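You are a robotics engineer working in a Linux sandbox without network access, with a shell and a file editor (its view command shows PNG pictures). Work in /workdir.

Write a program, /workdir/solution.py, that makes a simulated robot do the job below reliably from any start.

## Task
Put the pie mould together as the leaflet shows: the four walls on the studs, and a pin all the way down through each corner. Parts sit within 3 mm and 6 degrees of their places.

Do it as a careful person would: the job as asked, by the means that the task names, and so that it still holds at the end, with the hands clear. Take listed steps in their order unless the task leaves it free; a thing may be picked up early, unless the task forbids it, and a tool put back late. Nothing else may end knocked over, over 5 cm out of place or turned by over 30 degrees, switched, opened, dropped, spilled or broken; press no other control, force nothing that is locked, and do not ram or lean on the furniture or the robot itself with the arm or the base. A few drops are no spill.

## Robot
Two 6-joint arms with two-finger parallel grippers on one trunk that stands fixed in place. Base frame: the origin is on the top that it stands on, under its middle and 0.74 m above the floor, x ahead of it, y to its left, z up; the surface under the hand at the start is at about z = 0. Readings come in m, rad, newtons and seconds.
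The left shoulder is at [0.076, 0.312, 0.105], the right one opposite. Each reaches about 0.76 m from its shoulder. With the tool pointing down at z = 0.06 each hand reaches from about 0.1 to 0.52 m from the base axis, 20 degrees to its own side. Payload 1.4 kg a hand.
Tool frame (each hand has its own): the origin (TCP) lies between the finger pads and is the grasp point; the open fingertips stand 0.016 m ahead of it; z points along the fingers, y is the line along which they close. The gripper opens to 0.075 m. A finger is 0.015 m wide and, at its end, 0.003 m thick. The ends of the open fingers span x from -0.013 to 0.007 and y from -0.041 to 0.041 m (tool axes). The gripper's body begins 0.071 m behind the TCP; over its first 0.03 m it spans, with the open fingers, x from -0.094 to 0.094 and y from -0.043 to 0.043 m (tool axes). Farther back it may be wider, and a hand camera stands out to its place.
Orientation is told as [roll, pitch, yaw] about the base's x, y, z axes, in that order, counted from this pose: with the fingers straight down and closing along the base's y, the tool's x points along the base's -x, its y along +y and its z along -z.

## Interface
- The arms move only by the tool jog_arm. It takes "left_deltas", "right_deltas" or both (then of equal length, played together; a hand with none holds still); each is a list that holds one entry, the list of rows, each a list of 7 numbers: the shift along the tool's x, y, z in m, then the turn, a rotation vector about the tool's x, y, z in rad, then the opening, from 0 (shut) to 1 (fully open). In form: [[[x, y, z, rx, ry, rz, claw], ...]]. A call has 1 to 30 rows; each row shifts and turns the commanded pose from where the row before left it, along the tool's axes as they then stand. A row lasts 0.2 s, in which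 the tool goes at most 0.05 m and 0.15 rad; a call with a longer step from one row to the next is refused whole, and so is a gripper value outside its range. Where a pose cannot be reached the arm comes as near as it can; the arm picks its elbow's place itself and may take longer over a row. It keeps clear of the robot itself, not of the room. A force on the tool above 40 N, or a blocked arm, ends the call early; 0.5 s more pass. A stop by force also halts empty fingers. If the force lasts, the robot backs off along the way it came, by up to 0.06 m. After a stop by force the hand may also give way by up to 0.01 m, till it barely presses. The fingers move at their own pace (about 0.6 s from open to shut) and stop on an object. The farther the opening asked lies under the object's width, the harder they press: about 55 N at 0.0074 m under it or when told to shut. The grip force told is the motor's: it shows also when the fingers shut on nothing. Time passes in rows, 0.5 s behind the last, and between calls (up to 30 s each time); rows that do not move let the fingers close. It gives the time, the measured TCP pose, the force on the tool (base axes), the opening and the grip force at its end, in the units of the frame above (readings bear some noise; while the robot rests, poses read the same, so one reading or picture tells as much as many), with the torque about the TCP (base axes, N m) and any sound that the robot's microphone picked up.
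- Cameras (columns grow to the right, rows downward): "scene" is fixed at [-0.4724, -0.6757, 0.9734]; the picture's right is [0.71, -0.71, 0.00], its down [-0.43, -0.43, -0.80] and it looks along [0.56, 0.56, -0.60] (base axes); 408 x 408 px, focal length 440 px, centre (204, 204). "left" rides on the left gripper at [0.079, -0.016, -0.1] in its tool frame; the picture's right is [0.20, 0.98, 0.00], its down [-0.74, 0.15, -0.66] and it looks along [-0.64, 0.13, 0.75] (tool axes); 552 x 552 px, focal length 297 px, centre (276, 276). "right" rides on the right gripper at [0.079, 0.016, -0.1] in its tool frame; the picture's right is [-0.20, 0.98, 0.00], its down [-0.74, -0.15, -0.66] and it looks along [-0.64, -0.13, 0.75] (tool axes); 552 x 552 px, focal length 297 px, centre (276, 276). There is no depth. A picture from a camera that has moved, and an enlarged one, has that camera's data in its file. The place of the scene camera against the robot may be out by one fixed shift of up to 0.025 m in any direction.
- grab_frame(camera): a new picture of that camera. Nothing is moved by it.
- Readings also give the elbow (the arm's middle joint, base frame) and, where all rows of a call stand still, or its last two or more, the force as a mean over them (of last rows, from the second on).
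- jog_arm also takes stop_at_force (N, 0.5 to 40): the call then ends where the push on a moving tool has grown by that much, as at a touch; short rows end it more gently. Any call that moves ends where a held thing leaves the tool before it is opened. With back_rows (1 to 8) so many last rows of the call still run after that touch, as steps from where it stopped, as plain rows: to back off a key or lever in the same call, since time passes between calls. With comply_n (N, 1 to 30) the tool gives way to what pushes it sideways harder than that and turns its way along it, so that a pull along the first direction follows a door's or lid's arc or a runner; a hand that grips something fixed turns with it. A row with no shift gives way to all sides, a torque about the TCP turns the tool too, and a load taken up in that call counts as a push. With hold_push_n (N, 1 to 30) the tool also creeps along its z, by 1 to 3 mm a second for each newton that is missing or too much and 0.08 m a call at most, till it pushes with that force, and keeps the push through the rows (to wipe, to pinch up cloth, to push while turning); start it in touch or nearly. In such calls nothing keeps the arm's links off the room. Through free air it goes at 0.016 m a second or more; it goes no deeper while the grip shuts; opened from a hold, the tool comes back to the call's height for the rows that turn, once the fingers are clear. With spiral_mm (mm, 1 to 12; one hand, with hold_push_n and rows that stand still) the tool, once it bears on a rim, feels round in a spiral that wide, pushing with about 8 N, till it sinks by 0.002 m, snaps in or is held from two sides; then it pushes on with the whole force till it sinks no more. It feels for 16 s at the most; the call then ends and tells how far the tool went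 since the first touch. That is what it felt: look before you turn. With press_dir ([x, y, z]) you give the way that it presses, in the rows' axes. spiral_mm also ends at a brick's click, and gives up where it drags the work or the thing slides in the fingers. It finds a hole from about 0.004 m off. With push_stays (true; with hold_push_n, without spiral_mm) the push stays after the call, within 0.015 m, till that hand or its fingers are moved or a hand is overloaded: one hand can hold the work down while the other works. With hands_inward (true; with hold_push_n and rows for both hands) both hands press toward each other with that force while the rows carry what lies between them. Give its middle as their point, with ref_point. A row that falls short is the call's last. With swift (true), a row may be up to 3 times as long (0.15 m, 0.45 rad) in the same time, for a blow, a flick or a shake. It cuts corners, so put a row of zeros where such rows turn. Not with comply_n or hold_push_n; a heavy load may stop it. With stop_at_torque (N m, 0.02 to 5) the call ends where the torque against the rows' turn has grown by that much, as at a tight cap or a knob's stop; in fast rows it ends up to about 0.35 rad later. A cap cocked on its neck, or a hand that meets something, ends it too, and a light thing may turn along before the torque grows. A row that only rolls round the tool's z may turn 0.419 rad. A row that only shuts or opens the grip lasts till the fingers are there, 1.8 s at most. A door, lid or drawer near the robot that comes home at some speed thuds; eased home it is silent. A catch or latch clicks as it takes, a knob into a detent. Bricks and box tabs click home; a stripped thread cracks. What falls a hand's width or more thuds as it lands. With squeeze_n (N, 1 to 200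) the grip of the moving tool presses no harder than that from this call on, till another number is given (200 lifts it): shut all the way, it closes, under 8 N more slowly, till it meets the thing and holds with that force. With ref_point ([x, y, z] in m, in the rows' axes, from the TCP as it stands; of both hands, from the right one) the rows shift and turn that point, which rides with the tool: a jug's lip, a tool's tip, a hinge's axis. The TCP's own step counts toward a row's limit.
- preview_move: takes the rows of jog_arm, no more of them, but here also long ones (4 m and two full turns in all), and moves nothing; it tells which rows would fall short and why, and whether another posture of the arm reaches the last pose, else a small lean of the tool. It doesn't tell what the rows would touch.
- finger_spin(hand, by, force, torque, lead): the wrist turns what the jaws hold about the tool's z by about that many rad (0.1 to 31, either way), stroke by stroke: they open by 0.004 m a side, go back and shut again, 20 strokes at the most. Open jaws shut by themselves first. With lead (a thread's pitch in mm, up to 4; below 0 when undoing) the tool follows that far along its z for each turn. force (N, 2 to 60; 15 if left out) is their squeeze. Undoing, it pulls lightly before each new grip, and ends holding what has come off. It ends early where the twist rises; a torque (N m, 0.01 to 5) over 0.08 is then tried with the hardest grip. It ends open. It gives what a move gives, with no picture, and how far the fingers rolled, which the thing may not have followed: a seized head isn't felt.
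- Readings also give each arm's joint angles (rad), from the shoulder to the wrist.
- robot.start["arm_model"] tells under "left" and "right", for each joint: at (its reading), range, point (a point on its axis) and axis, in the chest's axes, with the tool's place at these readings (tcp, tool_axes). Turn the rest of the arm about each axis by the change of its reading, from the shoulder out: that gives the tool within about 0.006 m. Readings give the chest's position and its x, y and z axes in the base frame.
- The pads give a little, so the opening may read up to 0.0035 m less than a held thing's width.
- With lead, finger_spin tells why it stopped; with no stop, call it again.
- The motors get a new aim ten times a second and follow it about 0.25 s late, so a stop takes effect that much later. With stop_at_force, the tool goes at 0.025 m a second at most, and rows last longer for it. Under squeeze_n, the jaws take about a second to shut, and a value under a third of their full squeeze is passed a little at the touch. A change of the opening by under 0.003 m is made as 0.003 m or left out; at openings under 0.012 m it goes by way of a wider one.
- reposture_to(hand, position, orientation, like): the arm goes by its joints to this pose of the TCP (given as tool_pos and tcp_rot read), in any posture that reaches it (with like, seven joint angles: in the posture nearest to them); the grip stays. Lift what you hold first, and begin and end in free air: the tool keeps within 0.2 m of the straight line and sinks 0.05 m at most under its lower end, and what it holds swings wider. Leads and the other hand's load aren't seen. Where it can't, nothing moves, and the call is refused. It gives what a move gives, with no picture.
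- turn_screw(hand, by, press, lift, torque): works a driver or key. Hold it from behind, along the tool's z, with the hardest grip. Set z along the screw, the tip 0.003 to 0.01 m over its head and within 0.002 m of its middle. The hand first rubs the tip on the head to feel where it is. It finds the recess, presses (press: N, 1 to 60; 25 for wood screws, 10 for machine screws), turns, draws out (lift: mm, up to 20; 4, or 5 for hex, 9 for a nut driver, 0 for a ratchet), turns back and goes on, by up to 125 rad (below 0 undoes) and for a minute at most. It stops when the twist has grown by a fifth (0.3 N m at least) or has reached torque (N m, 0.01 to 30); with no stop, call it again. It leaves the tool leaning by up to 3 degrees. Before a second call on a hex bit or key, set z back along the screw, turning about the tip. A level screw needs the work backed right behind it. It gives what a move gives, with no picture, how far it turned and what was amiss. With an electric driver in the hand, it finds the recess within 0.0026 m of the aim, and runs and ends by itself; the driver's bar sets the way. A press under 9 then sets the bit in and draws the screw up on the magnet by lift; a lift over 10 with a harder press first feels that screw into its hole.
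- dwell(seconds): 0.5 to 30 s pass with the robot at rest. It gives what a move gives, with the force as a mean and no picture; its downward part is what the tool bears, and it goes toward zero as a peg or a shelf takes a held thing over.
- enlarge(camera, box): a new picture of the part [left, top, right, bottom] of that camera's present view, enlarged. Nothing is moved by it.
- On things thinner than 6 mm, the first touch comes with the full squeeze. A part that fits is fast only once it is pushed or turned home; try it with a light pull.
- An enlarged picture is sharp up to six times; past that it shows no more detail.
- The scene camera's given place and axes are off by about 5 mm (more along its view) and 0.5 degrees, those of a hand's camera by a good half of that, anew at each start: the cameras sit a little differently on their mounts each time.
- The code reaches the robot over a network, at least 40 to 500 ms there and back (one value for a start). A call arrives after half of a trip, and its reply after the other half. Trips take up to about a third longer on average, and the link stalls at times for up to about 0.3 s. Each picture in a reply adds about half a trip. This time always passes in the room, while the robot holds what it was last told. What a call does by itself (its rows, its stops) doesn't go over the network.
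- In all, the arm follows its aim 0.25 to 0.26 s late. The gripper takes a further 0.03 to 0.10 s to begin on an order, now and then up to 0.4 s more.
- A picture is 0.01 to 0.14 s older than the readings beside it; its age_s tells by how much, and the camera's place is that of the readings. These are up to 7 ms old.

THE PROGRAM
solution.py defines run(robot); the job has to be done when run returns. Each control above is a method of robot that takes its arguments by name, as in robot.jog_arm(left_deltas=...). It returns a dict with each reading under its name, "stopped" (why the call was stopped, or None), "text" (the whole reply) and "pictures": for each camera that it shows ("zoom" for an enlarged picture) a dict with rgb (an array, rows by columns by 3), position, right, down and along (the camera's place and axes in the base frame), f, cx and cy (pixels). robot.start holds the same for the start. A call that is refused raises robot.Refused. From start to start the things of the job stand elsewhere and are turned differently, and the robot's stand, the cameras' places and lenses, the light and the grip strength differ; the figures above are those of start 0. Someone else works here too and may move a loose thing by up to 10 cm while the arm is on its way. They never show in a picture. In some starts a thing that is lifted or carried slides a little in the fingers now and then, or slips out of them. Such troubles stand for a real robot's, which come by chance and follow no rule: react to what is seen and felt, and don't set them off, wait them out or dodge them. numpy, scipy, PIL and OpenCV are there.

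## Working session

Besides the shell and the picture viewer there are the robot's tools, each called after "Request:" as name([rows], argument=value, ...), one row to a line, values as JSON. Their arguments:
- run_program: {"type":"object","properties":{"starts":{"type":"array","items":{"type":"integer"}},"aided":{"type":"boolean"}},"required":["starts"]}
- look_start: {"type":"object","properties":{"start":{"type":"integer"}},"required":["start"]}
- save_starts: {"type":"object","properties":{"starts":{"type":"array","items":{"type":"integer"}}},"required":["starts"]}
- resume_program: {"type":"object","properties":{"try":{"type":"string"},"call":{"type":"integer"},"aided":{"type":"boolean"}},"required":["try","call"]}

Start 0 reads:
time_s: 0.0
left_tool_pos: [0.2542, 0.4833, 0.117]
left_tcp_rot: [0.005, 0.003, 0.002]
left_contact_force: [1.0, 0.6, -0.6]
left_torque: [0.03, 0.0, 0.0]
left_grip_width: 0.0749
left_gripper_force: 0.1
left_joint angles: [-0.653, 0.106, 0.0, 1.745, 1.288, 1.576, -0.653]
left_elbow: [0.098, 0.329, 0.3681]
right_tool_pos: [0.3968, -0.2962, 0.1226]
right_tcp_rot: [0.003, 0.021, -0.007]
right_contact_force: [-0.4, -0.5, -0.4]
right_torque: [-0.02, 0.0, 0.01]
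right_grip_width: 0.0749
right_gripper_force: 0.0
right_joint angles: [0.007, 0.449, 0.0, 1.288, 1.428, 1.566, 0.014]
right_elbow: [0.1949, -0.299, 0.343]
chest position: [-0.0001, -0.0001, 0.1052]
chest axes: [[1.0, 0.0, 0.0], [0.0, 1.0, 0.0], [0.0, 0.0, 1.0]]
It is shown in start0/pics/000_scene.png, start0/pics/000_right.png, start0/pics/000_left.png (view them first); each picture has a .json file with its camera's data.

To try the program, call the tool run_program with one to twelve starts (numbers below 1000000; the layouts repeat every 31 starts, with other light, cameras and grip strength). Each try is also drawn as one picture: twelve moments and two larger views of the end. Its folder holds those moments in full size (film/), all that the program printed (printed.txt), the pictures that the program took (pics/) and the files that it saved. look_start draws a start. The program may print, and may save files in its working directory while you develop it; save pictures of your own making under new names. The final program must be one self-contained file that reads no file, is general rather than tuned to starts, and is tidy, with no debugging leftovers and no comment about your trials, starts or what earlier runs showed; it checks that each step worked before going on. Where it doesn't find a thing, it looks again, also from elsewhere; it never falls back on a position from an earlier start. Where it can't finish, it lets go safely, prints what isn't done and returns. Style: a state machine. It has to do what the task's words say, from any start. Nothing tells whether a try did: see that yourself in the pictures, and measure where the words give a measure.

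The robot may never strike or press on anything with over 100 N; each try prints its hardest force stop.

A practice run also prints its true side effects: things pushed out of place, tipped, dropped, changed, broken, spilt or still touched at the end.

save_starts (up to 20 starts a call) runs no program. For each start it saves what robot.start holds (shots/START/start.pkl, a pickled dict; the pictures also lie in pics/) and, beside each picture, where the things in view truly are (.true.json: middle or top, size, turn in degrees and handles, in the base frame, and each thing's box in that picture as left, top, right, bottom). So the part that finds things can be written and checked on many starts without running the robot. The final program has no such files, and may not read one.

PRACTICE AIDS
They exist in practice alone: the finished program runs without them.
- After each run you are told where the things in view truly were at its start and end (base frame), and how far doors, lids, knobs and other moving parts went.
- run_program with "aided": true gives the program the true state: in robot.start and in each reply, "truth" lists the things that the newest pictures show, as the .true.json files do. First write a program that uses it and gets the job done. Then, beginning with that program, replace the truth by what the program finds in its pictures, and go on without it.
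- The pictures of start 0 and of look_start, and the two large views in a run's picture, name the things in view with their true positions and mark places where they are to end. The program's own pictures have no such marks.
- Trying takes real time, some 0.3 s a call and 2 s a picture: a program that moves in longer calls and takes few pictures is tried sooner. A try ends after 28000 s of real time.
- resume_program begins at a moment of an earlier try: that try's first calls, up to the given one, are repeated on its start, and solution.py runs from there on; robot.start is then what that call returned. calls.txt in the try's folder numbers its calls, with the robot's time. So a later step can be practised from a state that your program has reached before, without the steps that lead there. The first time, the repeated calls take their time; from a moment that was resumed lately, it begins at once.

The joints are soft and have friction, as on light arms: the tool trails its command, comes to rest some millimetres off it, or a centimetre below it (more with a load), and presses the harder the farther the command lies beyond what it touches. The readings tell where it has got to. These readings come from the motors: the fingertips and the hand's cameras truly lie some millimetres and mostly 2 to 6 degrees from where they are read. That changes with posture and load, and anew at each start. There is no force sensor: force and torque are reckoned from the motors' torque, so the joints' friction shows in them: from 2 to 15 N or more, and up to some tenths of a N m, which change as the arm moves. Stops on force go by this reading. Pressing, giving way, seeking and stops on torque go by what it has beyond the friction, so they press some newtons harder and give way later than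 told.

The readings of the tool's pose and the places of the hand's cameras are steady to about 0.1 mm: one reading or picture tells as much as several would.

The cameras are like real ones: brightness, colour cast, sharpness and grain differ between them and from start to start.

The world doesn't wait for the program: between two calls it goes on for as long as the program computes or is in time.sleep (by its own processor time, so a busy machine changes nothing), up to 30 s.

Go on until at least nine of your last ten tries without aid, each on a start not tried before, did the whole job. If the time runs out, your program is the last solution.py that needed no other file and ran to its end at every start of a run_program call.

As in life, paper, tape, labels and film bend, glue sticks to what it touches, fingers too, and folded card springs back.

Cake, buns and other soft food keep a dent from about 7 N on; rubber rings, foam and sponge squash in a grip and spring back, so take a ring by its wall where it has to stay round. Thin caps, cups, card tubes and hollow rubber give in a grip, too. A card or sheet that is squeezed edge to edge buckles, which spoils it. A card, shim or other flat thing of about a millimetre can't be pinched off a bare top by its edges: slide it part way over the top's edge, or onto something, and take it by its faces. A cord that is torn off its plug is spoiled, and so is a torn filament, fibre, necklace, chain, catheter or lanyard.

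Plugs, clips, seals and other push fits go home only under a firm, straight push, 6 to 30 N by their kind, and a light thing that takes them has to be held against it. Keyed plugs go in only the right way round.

```bash
cd /workdir; ls -laR . | head -50; for f in start0/pics/*.json; do echo $f; cat $f; echo; done; nproc; free -g; python3 -V
```

```text
.:
total 16
drwxr-xr-x  4 agent agent 4096 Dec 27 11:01 .
drwxr-xr-x 22 root  root  4096 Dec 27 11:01 ..
drwxr-xr-x  2 agent agent 4096 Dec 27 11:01 pics
drwxr-xr-x  3 agent agent 4096 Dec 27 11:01 start0

./pics:
total 8
drwxr-xr-x 2 agent agent 4096 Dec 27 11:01 .
drwxr-xr-x 4 agent agent 4096 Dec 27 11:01 ..

./start0:
total 12
drwxr-xr-x 3 agent agent 4096 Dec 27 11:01 .
drwxr-xr-x 4 agent agent 4096 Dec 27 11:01 ..
drwxr-xr-x 2 agent agent 4096 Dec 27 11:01 pics

./start0/pics:
total 1188
drwxr-xr-x 2 agent agent   4096 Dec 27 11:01 .
drwxr-xr-x 3 agent agent   4096 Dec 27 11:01 ..
-rw-r--r-- 1 agent agent    193 Jan  1  1970 000_left.json
-rw-r--r-- 1 agent agent 451207 Jan  1  1970 000_left.png
-rw-r--r-- 1 agent agent    198 Jan  1  1970 000_right.json
-rw-r--r-- 1 agent agent 404940 Jan  1  1970 000_right.png
-rw-r--r-- 1 agent agent    200 Jan  1  1970 000_scene.json
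-rw-r--r-- 1 agent agent 334944 Jan  1  1970 000_scene.png
start0/pics/000_left.json
{"position": [0.177, 0.4661, 0.2173], "right": [-0.2038, 0.979, 0.0066], "down": [0.74, 0.1496, 0.6556], "along": [0.6409, 0.1385, -0.755], "f": 297.3, "cx": 276.0, "cy": 276.0, "age_s": 0.032}
start0/pics/000_right.json
{"position": [0.3212, -0.2805, 0.2233], "right": [0.2095, 0.9778, 0.0006], "down": [0.7512, -0.1614, 0.64], "along": [0.6259, -0.1336, -0.7684], "f": 297.3, "cx": 276.0, "cy": 276.0, "age_s": 0.034}
start0/pics/000_scene.json
{"position": [-0.4724, -0.6757, 0.9734], "right": [0.7069, -0.7073, 0.0], "down": [-0.4258, -0.4256, -0.7985], "along": [0.5647, 0.5645, -0.6021], "f": 439.7, "cx": 204.0, "cy": 204.0, "age_s": 0.034}
2
               total        used        free      shared  buff/cache   available
Mem:               3           0           3           0           0           3
Swap:              0           0           0
Python 3.13.15
```

View /workdir/start0/pics/000_scene.png

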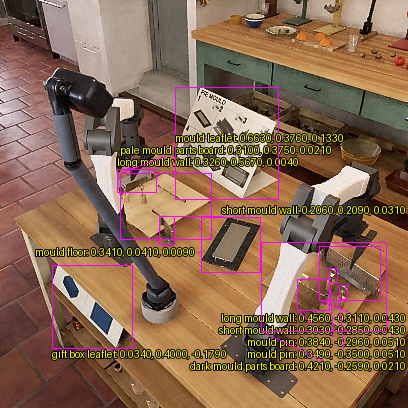

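View /workdir/start0/pics/000_right.png

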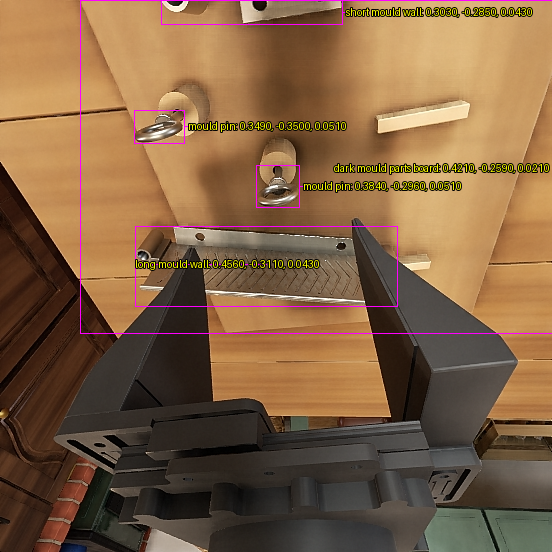

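View /workdir/start0/pics/000_left.png

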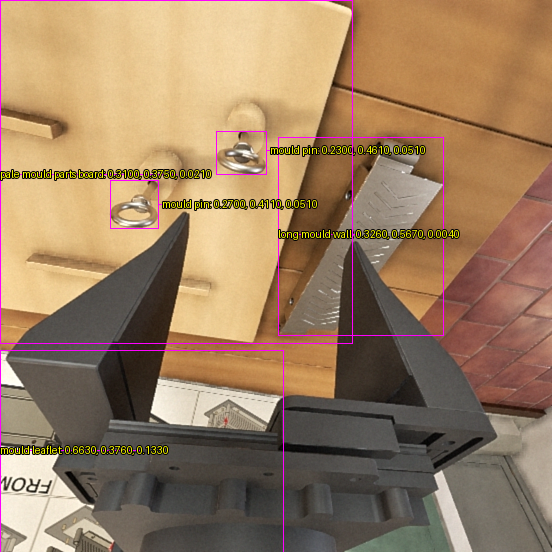

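Request:
save_starts(starts=[0,1,2,3,4,5,6,7,8,9,10,11,12,13,14,15,16,17,18,19])

```text
shots/0: start.pkl, pics/000_scene.true.json, pics/000_right.true.json, pics/000_left.true.json
shots/1: start.pkl, pics/000_scene.true.json, pics/000_right.true.json, pics/000_left.true.json
shots/2: start.pkl, pics/000_scene.true.json, pics/000_right.true.json, pics/000_left.true.json
shots/3: start.pkl, pics/000_scene.true.json, pics/000_right.true.json, pics/000_left.true.json
shots/4: start.pkl, pics/000_scene.true.json, pics/000_right.true.json, pics/000_left.true.json
shots/5: start.pkl, pics/000_scene.true.json, pics/000_right.true.json, pics/000_left.true.json
shots/6: start.pkl, pics/000_scene.true.json, pics/000_right.true.json, pics/000_left.true.json
shots/7: start.pkl, pics/000_scene.true.json, pics/000_right.true.json, pics/000_left.true.json
shots/8: start.pkl, pics/000_scene.true.json, pics/000_right.true.json, pics/000_left.true.json
shots/9: start.pkl, pics/000_scene.true.json, pics/000_right.true.json, pics/000_left.true.json
shots/10: start.pkl, pics/000_scene.true.json, pics/000_right.true.json, pics/000_left.true.json
shots/11: start.pkl, pics/000_scene.true.json, pics/000_right.true.json, pics/000_left.true.json
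shots/12: start.pkl, pics/000_scene.true.json, pics/000_right.true.json, pics/000_left.true.json
shots/13: start.pkl, pics/000_scene.true.json, pics/000_right.true.json, pics/000_left.true.json
shots/14: start.pkl, pics/000_scene.true.json, pics/000_right.true.json, pics/000_left.true.json
shots/15: start.pkl, pics/000_scene.true.json, pics/000_right.true.json, pics/000_left.true.json
shots/16: start.pkl, pics/000_scene.true.json, pics/000_right.true.json, pics/000_left.true.json
shots/17: start.pkl, pics/000_scene.true.json, pics/000_right.true.json, pics/000_left.true.json
shots/18: start.pkl, pics/000_scene.true.json, pics/000_right.true.json, pics/000_left.true.json
shots/19: start.pkl, pics/000_scene.true.json, pics/000_right.true.json, pics/000_left.true.json
```

Request:
save_starts(starts=[20,21,22,23,24,25,26,27,28,29,30])

```text
shots/20: start.pkl, pics/000_scene.true.json, pics/000_right.true.json, pics/000_left.true.json
shots/21: start.pkl, pics/000_scene.true.json, pics/000_right.true.json, pics/000_left.true.json
shots/22: start.pkl, pics/000_scene.true.json, pics/000_right.true.json, pics/000_left.true.json
shots/23: start.pkl, pics/000_scene.true.json, pics/000_right.true.json, pics/000_left.true.json
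shots/24: start.pkl, pics/000_scene.true.json, pics/000_right.true.json, pics/000_left.true.json
shots/25: start.pkl, pics/000_scene.true.json, pics/000_right.true.json, pics/000_left.true.json
shots/26: start.pkl, pics/000_scene.true.json, pics/000_right.true.json, pics/000_left.true.json
shots/27: start.pkl, pics/000_scene.true.json, pics/000_right.true.json, pics/000_left.true.json
shots/28: start.pkl, pics/000_scene.true.json, pics/000_right.true.json, pics/000_left.true.json
shots/29: start.pkl, pics/000_scene.true.json, pics/000_right.true.json, pics/000_left.true.json
shots/30: start.pkl, pics/000_scene.true.json, pics/000_right.true.json, pics/000_left.true.json
```

```bash
cd /workdir; ls shots/0 shots/0/pics; for c in scene left right; do cat shots/0/pics/000_$c.true.json; echo; done; python3 -c "
import pickle
s=pickle.load(open('shots/0/start.pkl','rb'))
for k,v in s.items():
    if k=='pictures':
        for c,p in v.items(): print(c,{a:(b if a!='rgb' else b.shape) for a,b in p.items()})
    else: print(k,repr(v))
"; pip list 2>/dev/null
```

```text
shots/0:
pics
start.pkl

shots/0/pics:
000_left.json
000_left.png
000_left.true.json
000_right.json
000_right.png
000_right.true.json
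000_scene.json
000_scene.png
000_scene.true.json
{"time_s": 0.0, "things": [{"name": "mould floor", "centre": [0.341, 0.041, 0.009], "size": [0.234, 0.12, 0.017], "yaw": 22.0, "tilt": 0, "foot_top_z": [0.0, 0.017], "box": [201, 217, 260, 272]}, {"name": "long mould wall", "centre": [0.326, 0.567, 0.004], "size": [0.209, 0.019, 0.062], "yaw": 174.0, "tilt": 100, "foot_top_z": [-0.011, 0.019], "box": [117, 169, 156, 192]}, {"name": "short mould wall", "centre": [0.206, 0.209, 0.031], "size": [0.098, 0.019, 0.062], "yaw": -106.0, "tilt": 0, "foot_top_z": [0.0, 0.062], "box": [159, 216, 174, 244]}, {"name": "mould pin", "centre": [0.27, 0.411, 0.051], "size": [0.024, 0.01, 0.079], "yaw": -90.0, "tilt": 2, "foot_top_z": [0.012, 0.091]}, {"name": "mould pin", "centre": [0.23, 0.461, 0.051], "size": [0.024, 0.01, 0.079], "yaw": -90.0, "tilt": 2, "foot_top_z": [0.012, 0.091]}, {"name": "long mould wall", "centre": [0.456, -0.311, 0.043], "size": [0.209, 0.019, 0.062], "yaw": -98.0, "tilt": 0, "foot_top_z": [0.012, 0.074], "box": [319, 246, 380, 300]}, {"name": "short mould wall", "centre": [0.303, -0.285, 0.043], "size": [0.098, 0.019, 0.062], "yaw": 92.0, "tilt": 0, "foot_top_z": [0.012, 0.074], "box": [297, 279, 329, 310]}, {"name": "mould pin", "centre": [0.384, -0.296, 0.051], "size": [0.024, 0.01, 0.079], "yaw": -85.0, "tilt": 2, "foot_top_z": [0.012, 0.091], "box": [329, 268, 337, 282]}, {"name": "mould pin", "centre": [0.349, -0.35, 0.051], "size": [0.024, 0.01, 0.079], "yaw": -85.0, "tilt": 2, "foot_top_z": [0.012, 0.091], "box": [339, 285, 347, 299]}, {"name": "dark mould parts board", "centre": [0.421, -0.259, 0.021], "size": [0.26, 0.29, 0.042], "yaw": -85.0, "tilt": 0, "foot_top_z": [0.0, 0.042], "box": [261, 242, 386, 331]}, {"name": "pale mould parts board", "centre":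 [0.31, 0.375, 0.021], "size": [0.26, 0.29, 0.042], "yaw": -90.0, "tilt": 0, "foot_top_z": [0.0, 0.042], "box": [120, 173, 211, 239]}, {"name": "mould leaflet", "centre": [0.663, 0.376, 0.133], "size": [0.42, 0.193, 0.265], "yaw": -95.0, "tilt": 0, "foot_top_z": [0.0, 0.265], "box": [175, 87, 278, 199]}, {"name": "gift box leaflet", "centre": [0.034, 0.4, -0.179], "size": [0.42, 0.193, 0.265], "yaw": -90.0, "tilt": 0, "foot_top_z": [-0.312, -0.047], "box": [52, 265, 132, 348]}]}
{"time_s": 0.0, "things": [{"name": "mould floor", "centre": [0.341, 0.041, 0.009], "size": [0.234, 0.12, 0.017], "yaw": 22.0, "tilt": 0, "foot_top_z": [0.0, 0.017]}, {"name": "long mould wall", "centre": [0.326, 0.567, 0.004], "size": [0.209, 0.019, 0.062], "yaw": 174.0, "tilt": 100, "foot_top_z": [-0.011, 0.019], "box": [278, 137, 443, 335]}, {"name": "short mould wall", "centre": [0.206, 0.209, 0.031], "size": [0.098, 0.019, 0.062], "yaw": -106.0, "tilt": 0, "foot_top_z": [0.0, 0.062]}, {"name": "mould pin", "centre": [0.27, 0.411, 0.051], "size": [0.024, 0.01, 0.079], "yaw": -90.0, "tilt": 2, "foot_top_z": [0.012, 0.091], "box": [110, 180, 158, 228]}, {"name": "mould pin", "centre": [0.23, 0.461, 0.051], "size": [0.024, 0.01, 0.079], "yaw": -90.0, "tilt": 2, "foot_top_z": [0.012, 0.091], "box": [216, 131, 266, 174]}, {"name": "long mould wall", "centre": [0.456, -0.311, 0.043], "size": [0.209, 0.019, 0.062], "yaw": -98.0, "tilt": 0, "foot_top_z": [0.012, 0.074]}, {"name": "short mould wall", "centre": [0.303, -0.285, 0.043], "size": [0.098, 0.019, 0.062], "yaw": 92.0, "tilt": 0, "foot_top_z": [0.012, 0.074]}, {"name": "mould pin", "centre": [0.384, -0.296, 0.051], "size": [0.024, 0.01, 0.079], "yaw": -85.0, "tilt": 2, "foot_top_z": [0.012, 0.091]}, {"name": "mould pin", "centre": [0.349, -0.35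, 0.051], "size": [0.024, 0.01, 0.079], "yaw": -85.0, "tilt": 2, "foot_top_z": [0.012, 0.091]}, {"name": "dark mould parts board", "centre": [0.421, -0.259, 0.021], "size": [0.26, 0.29, 0.042], "yaw": -85.0, "tilt": 0, "foot_top_z": [0.0, 0.042]}, {"name": "pale mould parts board", "centre": [0.31, 0.375, 0.021], "size": [0.26, 0.29, 0.042], "yaw": -90.0, "tilt": 0, "foot_top_z": [0.0, 0.042], "box": [0, 0, 352, 343]}, {"name": "mould leaflet", "centre": [0.663, 0.376, 0.133], "size": [0.42, 0.193, 0.265], "yaw": -95.0, "tilt": 0, "foot_top_z": [0.0, 0.265], "box": [0, 350, 283, 552]}, {"name": "gift box leaflet", "centre": [0.034, 0.4, -0.179], "size": [0.42, 0.193, 0.265], "yaw": -90.0, "tilt": 0, "foot_top_z": [-0.312, -0.047]}]}
{"time_s": 0.0, "things": [{"name": "mould floor", "centre": [0.341, 0.041, 0.009], "size": [0.234, 0.12, 0.017], "yaw": 22.0, "tilt": 0, "foot_top_z": [0.0, 0.017]}, {"name": "long mould wall", "centre": [0.326, 0.567, 0.004], "size": [0.209, 0.019, 0.062], "yaw": 174.0, "tilt": 100, "foot_top_z": [-0.011, 0.019]}, {"name": "short mould wall", "centre": [0.206, 0.209, 0.031], "size": [0.098, 0.019, 0.062], "yaw": -106.0, "tilt": 0, "foot_top_z": [0.0, 0.062]}, {"name": "mould pin", "centre": [0.27, 0.411, 0.051], "size": [0.024, 0.01, 0.079], "yaw": -90.0, "tilt": 2, "foot_top_z": [0.012, 0.091]}, {"name": "mould pin", "centre": [0.23, 0.461, 0.051], "size": [0.024, 0.01, 0.079], "yaw": -90.0, "tilt": 2, "foot_top_z": [0.012, 0.091]}, {"name": "long mould wall", "centre": [0.456, -0.311, 0.043], "size": [0.209, 0.019, 0.062], "yaw": -98.0, "tilt": 0, "foot_top_z": [0.012, 0.074], "box": [135, 226, 397, 306]}, {"name": "short mould wall", "centre": [0.303, -0.285, 0.043], "size": [0.098, 0.019, 0.062], "yaw": 92.0, "tilt": 0, "foot_top_z": [0.012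, 0.074], "box": [161, 0, 342, 24]}, {"name": "mould pin", "centre": [0.384, -0.296, 0.051], "size": [0.024, 0.01, 0.079], "yaw": -85.0, "tilt": 2, "foot_top_z": [0.012, 0.091], "box": [256, 165, 299, 207]}, {"name": "mould pin", "centre": [0.349, -0.35, 0.051], "size": [0.024, 0.01, 0.079], "yaw": -85.0, "tilt": 2, "foot_top_z": [0.012, 0.091], "box": [134, 110, 184, 143]}, {"name": "dark mould parts board", "centre": [0.421, -0.259, 0.021], "size": [0.26, 0.29, 0.042], "yaw": -85.0, "tilt": 0, "foot_top_z": [0.0, 0.042], "box": [80, 0, 552, 333]}, {"name": "pale mould parts board", "centre": [0.31, 0.375, 0.021], "size": [0.26, 0.29, 0.042], "yaw": -90.0, "tilt": 0, "foot_top_z": [0.0, 0.042]}, {"name": "mould leaflet", "centre": [0.663, 0.376, 0.133], "size": [0.42, 0.193, 0.265], "yaw": -95.0, "tilt": 0, "foot_top_z": [0.0, 0.265]}, {"name": "gift box leaflet", "centre": [0.034, 0.4, -0.179], "size": [0.42, 0.193, 0.265], "yaw": -90.0, "tilt": 0, "foot_top_z": [-0.312, -0.047]}]}
stopped None
text 'time_s: 0.0\nleft_tool_pos: [0.2542, 0.4833, 0.117]\nleft_tcp_rot: [0.005, 0.003, 0.002]\nleft_contact_force: [1.0, 0.6, -0.6]\nleft_torque: [0.03, 0.0, 0.0]\nleft_grip_width: 0.0749\nleft_gripper_force: 0.1\nleft_joint angles: [-0.653, 0.106, 0.0, 1.745, 1.288, 1.576, -0.653]\nleft_elbow: [0.098, 0.329, 0.3681]\nright_tool_pos: [0.3968, -0.2962, 0.1226]\nright_tcp_rot: [0.003, 0.021, -0.007]\nright_contact_force: [-0.4, -0.5, -0.4]\nright_torque: [-0.02, 0.0, 0.01]\nright_grip_width: 0.0749\nright_gripper_force: 0.0\nright_joint angles: [0.007, 0.449, 0.0, 1.288, 1.428, 1.566, 0.014]\nright_elbow: [0.1949, -0.299, 0.343]\nchest position: [-0.0001, -0.0001, 0.1052]\nchest axes: [[1.0, 0.0, 0.0], [0.0, 1.0, 0.0], [0.0, 0.0, 1.0]]'
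time_s 0.0
left_tool_pos [0.2542, 0.4833, 0.117]
left_tcp_rot [0.005, 0.003, 0.002]
left_contact_force [1.0, 0.6, -0.6]
left_torque [0.03, 0.0, 0.0]
left_grip_width 0.0749
left_gripper_force 0.1
left_joint angles [-0.653, 0.106, 0.0, 1.745, 1.288, 1.576, -0.653]
left_elbow [0.098, 0.329, 0.3681]
right_tool_pos [0.3968, -0.2962, 0.1226]
right_tcp_rot [0.003, 0.021, -0.007]
right_contact_force [-0.4, -0.5, -0.4]
right_torque [-0.02, 0.0, 0.01]
right_grip_width 0.0749
right_gripper_force 0.0
right_joint angles [0.007, 0.449, 0.0, 1.288, 1.428, 1.566, 0.014]
right_elbow [0.1949, -0.299, 0.343]
chest position [-0.0001, -0.0001, 0.1052]
chest axes [[1.0, 0.0, 0.0], [0.0, 1.0, 0.0], [0.0, 0.0, 1.0]]
scene {'position': array([-0.4724, -0.6757,  0.9734]), 'right': array([ 0.7069, -0.7073,  0.    ]), 'down': array([-0.4258, -0.4256, -0.7985]), 'along': array([ 0.5647,  0.5645, -0.6021]), 'f': 439.7, 'cx': 204.0, 'cy': 204.0, 'age_s': 0.034, 'rgb': (408, 408, 3)}
right {'position': array([ 0.3212, -0.2805,  0.2233]), 'right': array([2.095e-01, 9.778e-01, 6.000e-04]), 'down': array([ 0.7512, -0.1614,  0.64  ]), 'along': array([ 0.6259, -0.1336, -0.7684]), 'f': 297.3, 'cx': 276.0, 'cy': 276.0, 'age_s': 0.034, 'rgb': (552, 552, 3)}
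left {'position': array([0.177 , 0.4661, 0.2173]), 'right': array([-0.2038,  0.979 ,  0.0066]), 'down': array([0.74  , 0.1496, 0.6556]), 'along': array([ 0.6409,  0.1385, -0.755 ]), 'f': 297.3, 'cx': 276.0, 'cy': 276.0, 'age_s': 0.032, 'rgb': (552, 552, 3)}
arm_model {'left': {'at': [-0.6531, 0.10699, 0.0, 1.74568, 1.28788, 1.57673, -0.65188], 'range': [[-2.58309, 3.01942], [-1.53589, 2.05949], [0.0, 0.0], [0.03491, 3.05433], [-1.53589, 1.53589], [0.03491, 3.10669], [-2.05949, 2.05949]], 'point': [[0.06, 0.3, -0.0409], [0.0759, 0.3121, 0.0], [0.0759, 0.3121, 0.0], [0.0983, 0.3293, 0.2625], [0.2985, 0.4824, 0.252], [0.3299, 0.5065, 0.1781], [0.2984, 0.4827, 0.1427]], 'axis': [[0.0, 0.0, -1.0], [-0.6076, 0.7942, 0.0], [0.0, 0.0, 0.0], [-0.6076, 0.7942, 0.0], [-0.6076, 0.7942, 0.0], [0.7942, 0.6076, 0.0011], [0.0027, -0.0054, 1.0]], 'slides': [False, False, False, False, False, False, False], 'tcp': [0.2541, 0.4833, 0.0119], 'tool_axes': [[-1.0, -0.0011, 0.0027], [-0.0011, 1.0, 0.0054], [-0.0027, 0.0054, -1.0]]}, 'right': {'at': [0.0075, 0.44872, 0.0, 1.28753, 1.42681, 1.56626, 0.01431], 'range': [[-2.58309, 3.01942], [-1.53589, 2.05949], [0.0, 0.0], [0.03491, 3.05433], [-1.53589, 1.53589], [0.03491, 3.10669], [-2.05949, 2.05949]], 'point': [[0.06, -0.3, -0.0409], [0.08, -0.2998, 0.0], [0.08, -0.2998, 0.0], [0.1945, -0.299, 0.2379], [0.4461, -0.297, 0.2567], [0.484, -0.2968, 0.1818], [0.4437, -0.2969, 0.1474]], 'axis': [[0.0, 0.0, 1.0], [-0.0076, 1.0, 0.0], [0.0, 0.0, 0.0], [-0.0076, 1.0, 0.0], [-0.0076, 1.0, 0.0], [-0.9997, -0.0076, 0.0216], [-0.0217, 0.0043, -0.9998]], 'slides': [False, False, False, False, False, False, False], 'tcp': [0.3969, -0.2961, 0.0174], 'tool_axes': [[-0.9997, 0.0066, 0.0217], [0.0067, 1.0, 0.0042], [-0.0217, 0.0043, -0.9998]]}}
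```

```bash
cd /workdir; mkdir -p tmp; cat > tools_mont.py <<'E'
import sys,numpy as np,cv2
def mont(ims,cols,out,labels=None):
    h=max(i.shape[0] for i in ims);w=max(i.shape[1] for i in ims)
    rows=(len(ims)+cols-1)//cols
    M=np.zeros((rows*h,cols*w,3),np.uint8)
    for k,i in enumerate(ims):
        i=i.copy()
        if labels: cv2.putText(i,str(labels[k]),(5,20),0,0.6,(0,255,255),2)
        M[k//cols*h:k//cols*h+i.shape[0],k%cols*w:k%cols*w+i.shape[1]]=i
    cv2.imwrite(out,M)
E
python3 -c "
import cv2
from tools_mont import *
for b in range(3):
    r=range(b*12,min(31,b*12+12))
    mont([cv2.imread(f'shots/{s}/pics/000_scene.png') for s in r],4,f'tmp/sc{b}.png',list(r))
import json
for s in range(31):
    t=json.load(open(f'shots/{s}/pics/000_scene.true.json'))['things']
    print('==',s)
    for x in t: print('  ',x['name'],x['centre'],x['size'],x['yaw'],x['tilt'])
" > tmp/truth.txt; head -150 tmp/truth.txt
```

```text
== 0
   mould floor [0.341, 0.041, 0.009] [0.234, 0.12, 0.017] 22.0 0
   long mould wall [0.326, 0.567, 0.004] [0.209, 0.019, 0.062] 174.0 100
   short mould wall [0.206, 0.209, 0.031] [0.098, 0.019, 0.062] -106.0 0
   mould pin [0.27, 0.411, 0.051] [0.024, 0.01, 0.079] -90.0 2
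   mould pin [0.23, 0.461, 0.051] [0.024, 0.01, 0.079] -90.0 2
   long mould wall [0.456, -0.311, 0.043] [0.209, 0.019, 0.062] -98.0 0
   short mould wall [0.303, -0.285, 0.043] [0.098, 0.019, 0.062] 92.0 0
   mould pin [0.384, -0.296, 0.051] [0.024, 0.01, 0.079] -85.0 2
   mould pin [0.349, -0.35, 0.051] [0.024, 0.01, 0.079] -85.0 2
   dark mould parts board [0.421, -0.259, 0.021] [0.26, 0.29, 0.042] -85.0 0
   pale mould parts board [0.31, 0.375, 0.021] [0.26, 0.29, 0.042] -90.0 0
   mould leaflet [0.663, 0.376, 0.133] [0.42, 0.193, 0.265] -95.0 0
   gift box leaflet [0.034, 0.4, -0.179] [0.42, 0.193, 0.265] -90.0 0
== 1
   mould floor [0.264, 0.038, 0.009] [0.234, 0.12, 0.017] -135.0 0
   long mould wall [0.376, 0.323, 0.043] [0.209, 0.019, 0.062] -89.0 0
   short mould wall [0.441, 0.303, 0.043] [0.098, 0.019, 0.062] 60.0 0
   long mould wall [0.449, -0.221, 0.043] [0.209, 0.019, 0.062] 176.0 0
   short mould wall [0.457, -0.371, 0.043] [0.098, 0.019, 0.062] 36.0 0
   mould pin [0.289, -0.312, 0.051] [0.024, 0.01, 0.079] -107.0 2
   mould pin [0.237, -0.349, 0.051] [0.024, 0.01, 0.079] -107.0 2
   dark mould parts board [0.337, -0.291, 0.021] [0.26, 0.29, 0.042] -106.0 0
   pale mould parts board [0.326, 0.322, 0.021] [0.26, 0.29, 0.042] -89.0 0
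   mould leaflet [0.646, 0.298, 0.133] [0.42, 0.193, 0.265] -94.0 0
   press leaflet [0.135, -0.369, -0.179] [0.42, 0.193, 0.265] 180.0 0
== 2
   mould floor [0.323, 0.038, 0.009] [0.234, 0.12, 0.017] 163.0 0
   long mould wall [0.398, 0.336, 0.043] [0.209, 0.019, 0.062] -90.0 0
   short mould wall [0.428, 0.173, 0.031] [0.098, 0.019, 0.062] 176.0 0
   mould pin [0.27, 0.361, 0.051] [0.024, 0.01, 0.079] -90.0 2
   mould pin [0.23, 0.411, 0.051] [0.024, 0.01, 0.079] -90.0 2
   long mould wall [0.218, -0.255, 0.043] [0.209, 0.019, 0.062] 98.0 0
   short mould wall [0.402, -0.09, 0.007] [0.098, 0.019, 0.062] -156.0 95
   dark mould parts board [0.316, -0.298, 0.021] [0.26, 0.29, 0.042] -75.0 0
   pale mould parts board [0.31, 0.325, 0.021] [0.26, 0.29, 0.042] -90.0 0
   mould leaflet [0.609, 0.341, 0.133] [0.42, 0.193, 0.265] -92.0 0
   press leaflet [0.135, -0.369, -0.179] [0.42, 0.193, 0.265] 180.0 0
== 3
   mould floor [0.398, -0.053, 0.009] [0.234, 0.12, 0.017] 4.0 0
   long mould wall [0.426, 0.281, 0.043] [0.209, 0.019, 0.062] 72.0 0
   short mould wall [0.304, 0.16, 0.043] [0.098, 0.019, 0.062] -118.0 0
   mould pin [0.278, 0.314, 0.051] [0.024, 0.01, 0.079] -92.0 2
   mould pin [0.24, 0.366, 0.051] [0.024, 0.01, 0.079] -92.0 2
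   long mould wall [0.419, -0.332, 0.043] [0.209, 0.019, 0.062] -75.0 0
   short mould wall [0.456, -0.205, 0.043] [0.098, 0.019, 0.062] 103.0 0
   mould pin [0.34, -0.387, 0.051] [0.024, 0.01, 0.079] -75.0 2
   dark mould parts board [0.37, -0.344, 0.021] [0.26, 0.29, 0.042] -75.0 0
   pale mould parts board [0.316, 0.277, 0.021] [0.26, 0.29, 0.042] -92.0 0
   mould leaflet [0.6, 0.318, 0.133] [0.42, 0.193, 0.265] -86.0 0Traceback (most recent call last):
  File "<string>", line 11, in <module>
    for x in t: print('  ',x['name'],x['centre'],x['size'],x['yaw'],x['tilt'])
                                                 ~^^^^^^^^
KeyError: 'size'
```

View /workdir/tmp/sc0.png

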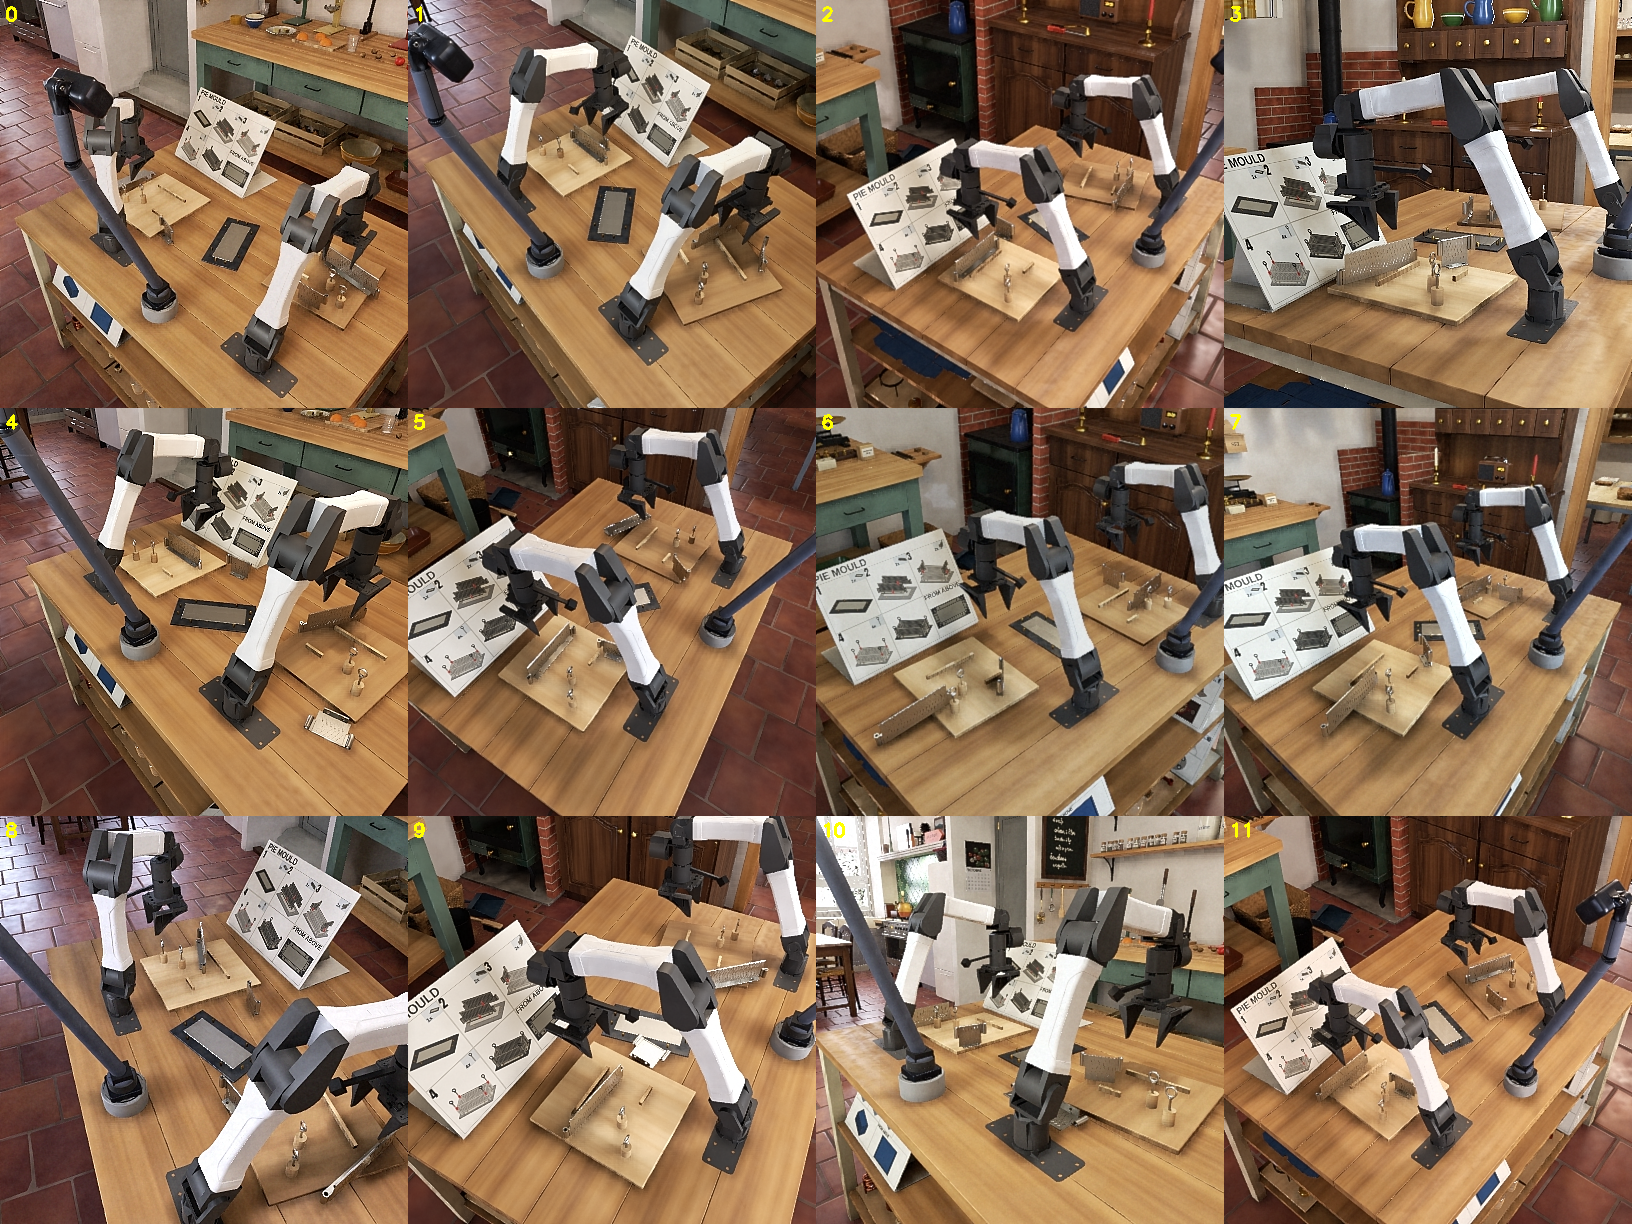

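```bash
cd /workdir; python3 -c "
import json,pickle
names=set()
for s in range(31):
    t={}
    for c in ['scene','left','right']:
        for x in json.load(open(f'shots/{s}/pics/000_{c}.true.json'))['things']:
            t[(x['name'],tuple(x.get('centre',[])))]=x
    o=[]
    for x in t.values():
        n=x['name']; names.add(n)
        if 'size' not in x: 
            if s<6: print(x)
            continue
        ab={'mould floor':'F','long mould wall':'L','short mould wall':'S','dark mould parts board':'bd','pale mould parts board':'bp','mould leaflet':'leaf'}.get(n)
        if ab: o.append('%s(%d,%d,%d|%d%s)'%(ab,*[round(v*1000) for v in x['centre']],x['yaw'],'' if x['tilt']==0 else ',t%d'%x['tilt']))
    print(s,' '.join(o))
print(names)
"
```

```text
0 F(341,41,9|22) L(326,567,4|174,t100) S(206,209,31|-106) L(456,-311,43|-98) S(303,-285,43|92) bd(421,-259,21|-85) bp(310,375,21|-90) leaf(663,376,133|-95)
1 F(264,38,9|-135) L(376,323,43|-89) S(441,303,43|60) L(449,-221,43|176) S(457,-371,43|36) bd(337,-291,21|-106) bp(326,322,21|-89) leaf(646,298,133|-94)
2 F(323,38,9|163) L(398,336,43|-90) S(428,173,31|176) L(218,-255,43|98) S(402,-90,7|-156,t95) bd(316,-298,21|-75) bp(310,325,21|-90) leaf(609,341,133|-92)
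{'name': 'blue gift box right lid wing', 'centre': [0.45, 0.22, -0.31], 'handles': [[0.427, 0.209, -0.31]], 'moves': 'turns', 'axis': [0.0, 1.0, 0.0], 'pivot': [0.473, 0.222, -0.31], 'now': 0.0, 'shut_open': [90.0, 0.0]}
3 F(398,-53,9|4) L(426,281,43|72) S(304,160,43|-118) L(419,-332,43|-75) S(456,-205,43|103) bd(370,-344,21|-75) bp(316,277,21|-92) leaf(600,318,133|-86)
4 F(230,-25,9|132) L(340,276,43|-90) S(423,81,31|-79) L(450,-265,43|159) S(180,-459,10|108,t90) bd(372,-358,21|-90) bp(290,275,21|-90) leaf(591,279,133|-89)
5 F(310,41,9|47) L(362,327,43|-91) S(217,240,43|-170) L(502,-319,17|-116,t96) S(195,-162,43|-34) bp(312,328,21|-91) bd(318,-270,21|-94) leaf(597,347,133|-93)
6 F(323,160,9|-1) L(287,649,40|89,t5) S(233,429,43|137) L(247,-204,43|97) S(369,-193,43|-3) bp(322,474,21|-92) bd(242,-123,21|-90) leaf(610,482,133|-89)
7 F(313,62,9|-139) L(294,495,43|102) S(266,247,43|148) L(376,-207,43|85) S(247,-242,43|10) bd(379,-214,21|-94) bp(300,372,21|-82) leaf(605,424,133|-90)
8 F(256,79,9|112) L(357,447,43|-107) S(400,166,31|80) L(372,-337,43|-164) S(207,-119,43|-79) bd(339,-218,21|-95) bp(319,370,21|-88) leaf(631,403,133|-84)
9 F(341,126,9|10) L(355,395,43|81) S(312,203,14|172,t85) L(197,-143,43|-137) S(350,-122,22|-168,t90) bd(322,-249,21|-79) bp(313,375,21|-93) leaf(647,387,133|-94)
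10 F(362,-16,9|-2) L(237,425,38|-163,t4) S(220,138,43|-13) L(158,-219,10|89,t90) S(334,-235,43|120) bd(354,-339,21|-83) bp(308,265,21|-89) leaf(595,280,133|-92)
11 F(344,-45,9|160) L(417,329,43|90) S(243,253,43|-172) L(361,-367,43|-113) S(252,-240,43|-17) bp(308,265,21|-92) bd(315,-347,21|-113) leaf(626,266,133|-85)
12 F(312,-123,9|178) L(331,287,43|109) S(427,189,43|110) L(368,-387,43|-99) S(173,-428,43|102) bp(311,224,21|-88) bd(318,-378,21|-99) leaf(619,254,133|-101)
13 F(330,-34,9|-145) L(449,295,43|97) L(415,-313,43|-86) S(466,-302,43|116) bd(364,-317,21|-86) bp(310,275,21|-90) leaf(642,282,133|-101)
14 F(203,-40,9|-87) L(308,272,22|82,t90) S(246,169,43|122) L(390,-209,43|-111) S(270,-217,43|-169) bd(344,-326,21|-98) bp(310,275,21|-90) leaf(587,315,133|-88)
15 F(333,60,9|-8) L(270,545,31|7) S(226,355,43|100) L(454,-87,43|-161) S(221,-98,43|-58) bd(343,-185,21|-94) bp(318,368,21|-93) leaf(596,363,133|-89)
16 F(255,42,9|-83) L(308,448,43|-78) S(408,203,43|22) L(459,-192,43|-63) S(227,-238,43|92) bd(331,-279,21|-86) bp(292,323,21|-89) leaf(647,327,133|-80)
17 F(338,178,9|-173) L(218,641,31|7) S(380,439,43|-95) L(175,-76,43|14) S(441,-122,43|7) bd(320,-134,21|-85) bp(301,478,21|-92) leaf(596,522,133|-94)
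18 F(277,-27,9|31) L(402,320,43|92) S(241,213,43|-86) L(314,-327,43|102) S(479,-248,10|-98,t90) bp(301,273,21|-86) bd(302,-313,21|-78) leaf(626,312,133|-74)
19 F(290,23,9|-172) L(422,328,43|110) S(202,168,38|-90,t13) L(480,-192,39|80,t15) S(360,-178,43|-124) bd(326,-272,21|-82) bp(310,325,21|-90) leaf(648,339,133|-88)
20 F(387,-81,9|179) L(368,347,43|84) S(353,152,43|156) L(368,-404,43|-14) S(331,-262,43|-112) bd(322,-300,21|-90) bp(309,276,21|-96) leaf(609,307,133|-95)
21 F(411,47,9|-4) L(324,439,43|-89) S(276,191,31|76) L(457,-280,43|-169) S(397,-170,43|-81) bd(380,-195,21|-87) bp(309,370,21|-87) leaf(593,377,133|-91)
22 F(405,130,9|-164) L(390,522,43|119) S(205,374,43|-112) L(463,-90,42|141,t8) S(176,-157,43|-160) bd(307,-128,21|-88) bp(298,465,21|-84) leaf(637,463,133|-94)
23 F(297,194,9|-176) L(335,467,43|101) S(222,451,43|-77) L(469,-51,43|73) S(131,-215,10|89,t90) bd(327,-131,21|-96) bp(310,475,21|-90)
24 F(238,63,9|109) L(356,367,43|-92) S(308,330,43|-87) L(351,-311,43|86) S(187,-216,43|156) bd(312,-244,21|-88) bp(305,368,21|-92) leaf(607,353,133|-99)
25 F(393,95,9|88) L(347,378,43|-88) S(279,235,19|-172,t107) L(454,-269,43|98) S(289,-139,43|86) bd(431,-236,21|-78) bp(296,376,21|-88) leaf(594,340,133|-90)
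26 F(214,-18,9|4) L(436,266,43|70) S(429,129,31|176) L(413,-437,43|103) S(460,-210,43|52) bd(354,-321,21|-90) bp(310,275,21|-90) leaf(635,309,133|-81)
27 F(392,-58,9|173) L(353,274,43|-92) S(223,156,22|2,t90) L(423,-246,43|147) bd(331,-337,21|-95) bp(302,276,21|-92) leaf(632,248,133|-89)
28 F(265,67,9|-58) L(283,584,10|-27,t90) S(425,366,22|-42,t90) L(497,-76,4|113,t100) S(422,-300,43|-155) bd(318,-246,21|-84) bp(303,378,21|-94) leaf(684,370,133|-91)
29 F(336,-10,9|29) L(361,275,43|-90) S(310,232,43|-67) L(374,-364,43|102) S(161,-481,10|132,t90) bp(310,275,21|-90) bd(329,-351,21|-77) leaf(637,279,133|-80)
30 F(209,-63,9|-21) L(372,270,43|-94) S(445,232,43|91) L(488,-182,4|122,t100) S(426,-406,43|95) bp(322,274,21|-94) bd(295,-339,21|-91) leaf(650,281,133|-81)
{'short mould wall', 'press leaflet', 'blue gift box right lid wing', 'long mould wall', 'mould floor', 'dark mould parts board', 'pale mould parts board', 'quince paste pack', 'blue gift box right back ear', 'mould pin', 'almond sweet box', 'mould leaflet', 'gift box leaflet', 'blue gift box right wall top', 'blue gift box right outer wall', 'blue gift box right inner wall'}
```

Request:
look_start(start=9)

```text
time_s: 0.0
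left_tool_pos: [0.3979, 0.2966, 0.1073]
left_tcp_rot: [-0.003, 0.011, 0.0]
left_contact_force: [0.0, 0.4, 0.4]
left_torque: [-0.03, 0.0, 0.0]
left_grip_width: 0.075
left_gripper_force: 0.0
left_joint angles: [0.007, 0.438, 0.0, 1.361, 1.353, 1.567, 0.007]
left_elbow: [0.1921, 0.2988, 0.3441]
right_tool_pos: [0.3978, -0.2967, 0.1218]
right_tcp_rot: [0.006, 0.019, -0.002]
right_contact_force: [0.1, 0.4, -0.3]
right_torque: [0.0, -0.02, 0.0]
right_grip_width: 0.075
right_gripper_force: 0.1
right_joint angles: [0.005, 0.45, 0.0, 1.288, 1.424, 1.566, 0.009]
right_elbow: [0.1949, -0.2991, 0.343]
chest position: [-0.0002, -0.0001, 0.1051]
chest axes: [[1.0, 0.0, 0.0], [0.0, 1.0, 0.0], [0.0, 0.0, 1.0]]
pictures: runs/003_start9/pics/000_scene.png, runs/003_start9/pics/000_right.png, runs/003_start9/pics/000_left.png
```

```bash
cd /workdir; python3 -c "
import cv2
from tools_mont import *
mont([cv2.imread(f'runs/003_start9/pics/000_{c}.png') for c in ['scene','left','right']],3,'tmp/a.png')
ims=[];lab=[]
for s in [1,2,3,4,5,6]:
  for c in ['left','right']:
    ims.append(cv2.imread(f'shots/{s}/pics/000_{c}.png'));lab.append(f'{s}{c}')
mont(ims,4,'tmp/b.png',lab)
"
```

```text
(no output)
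```

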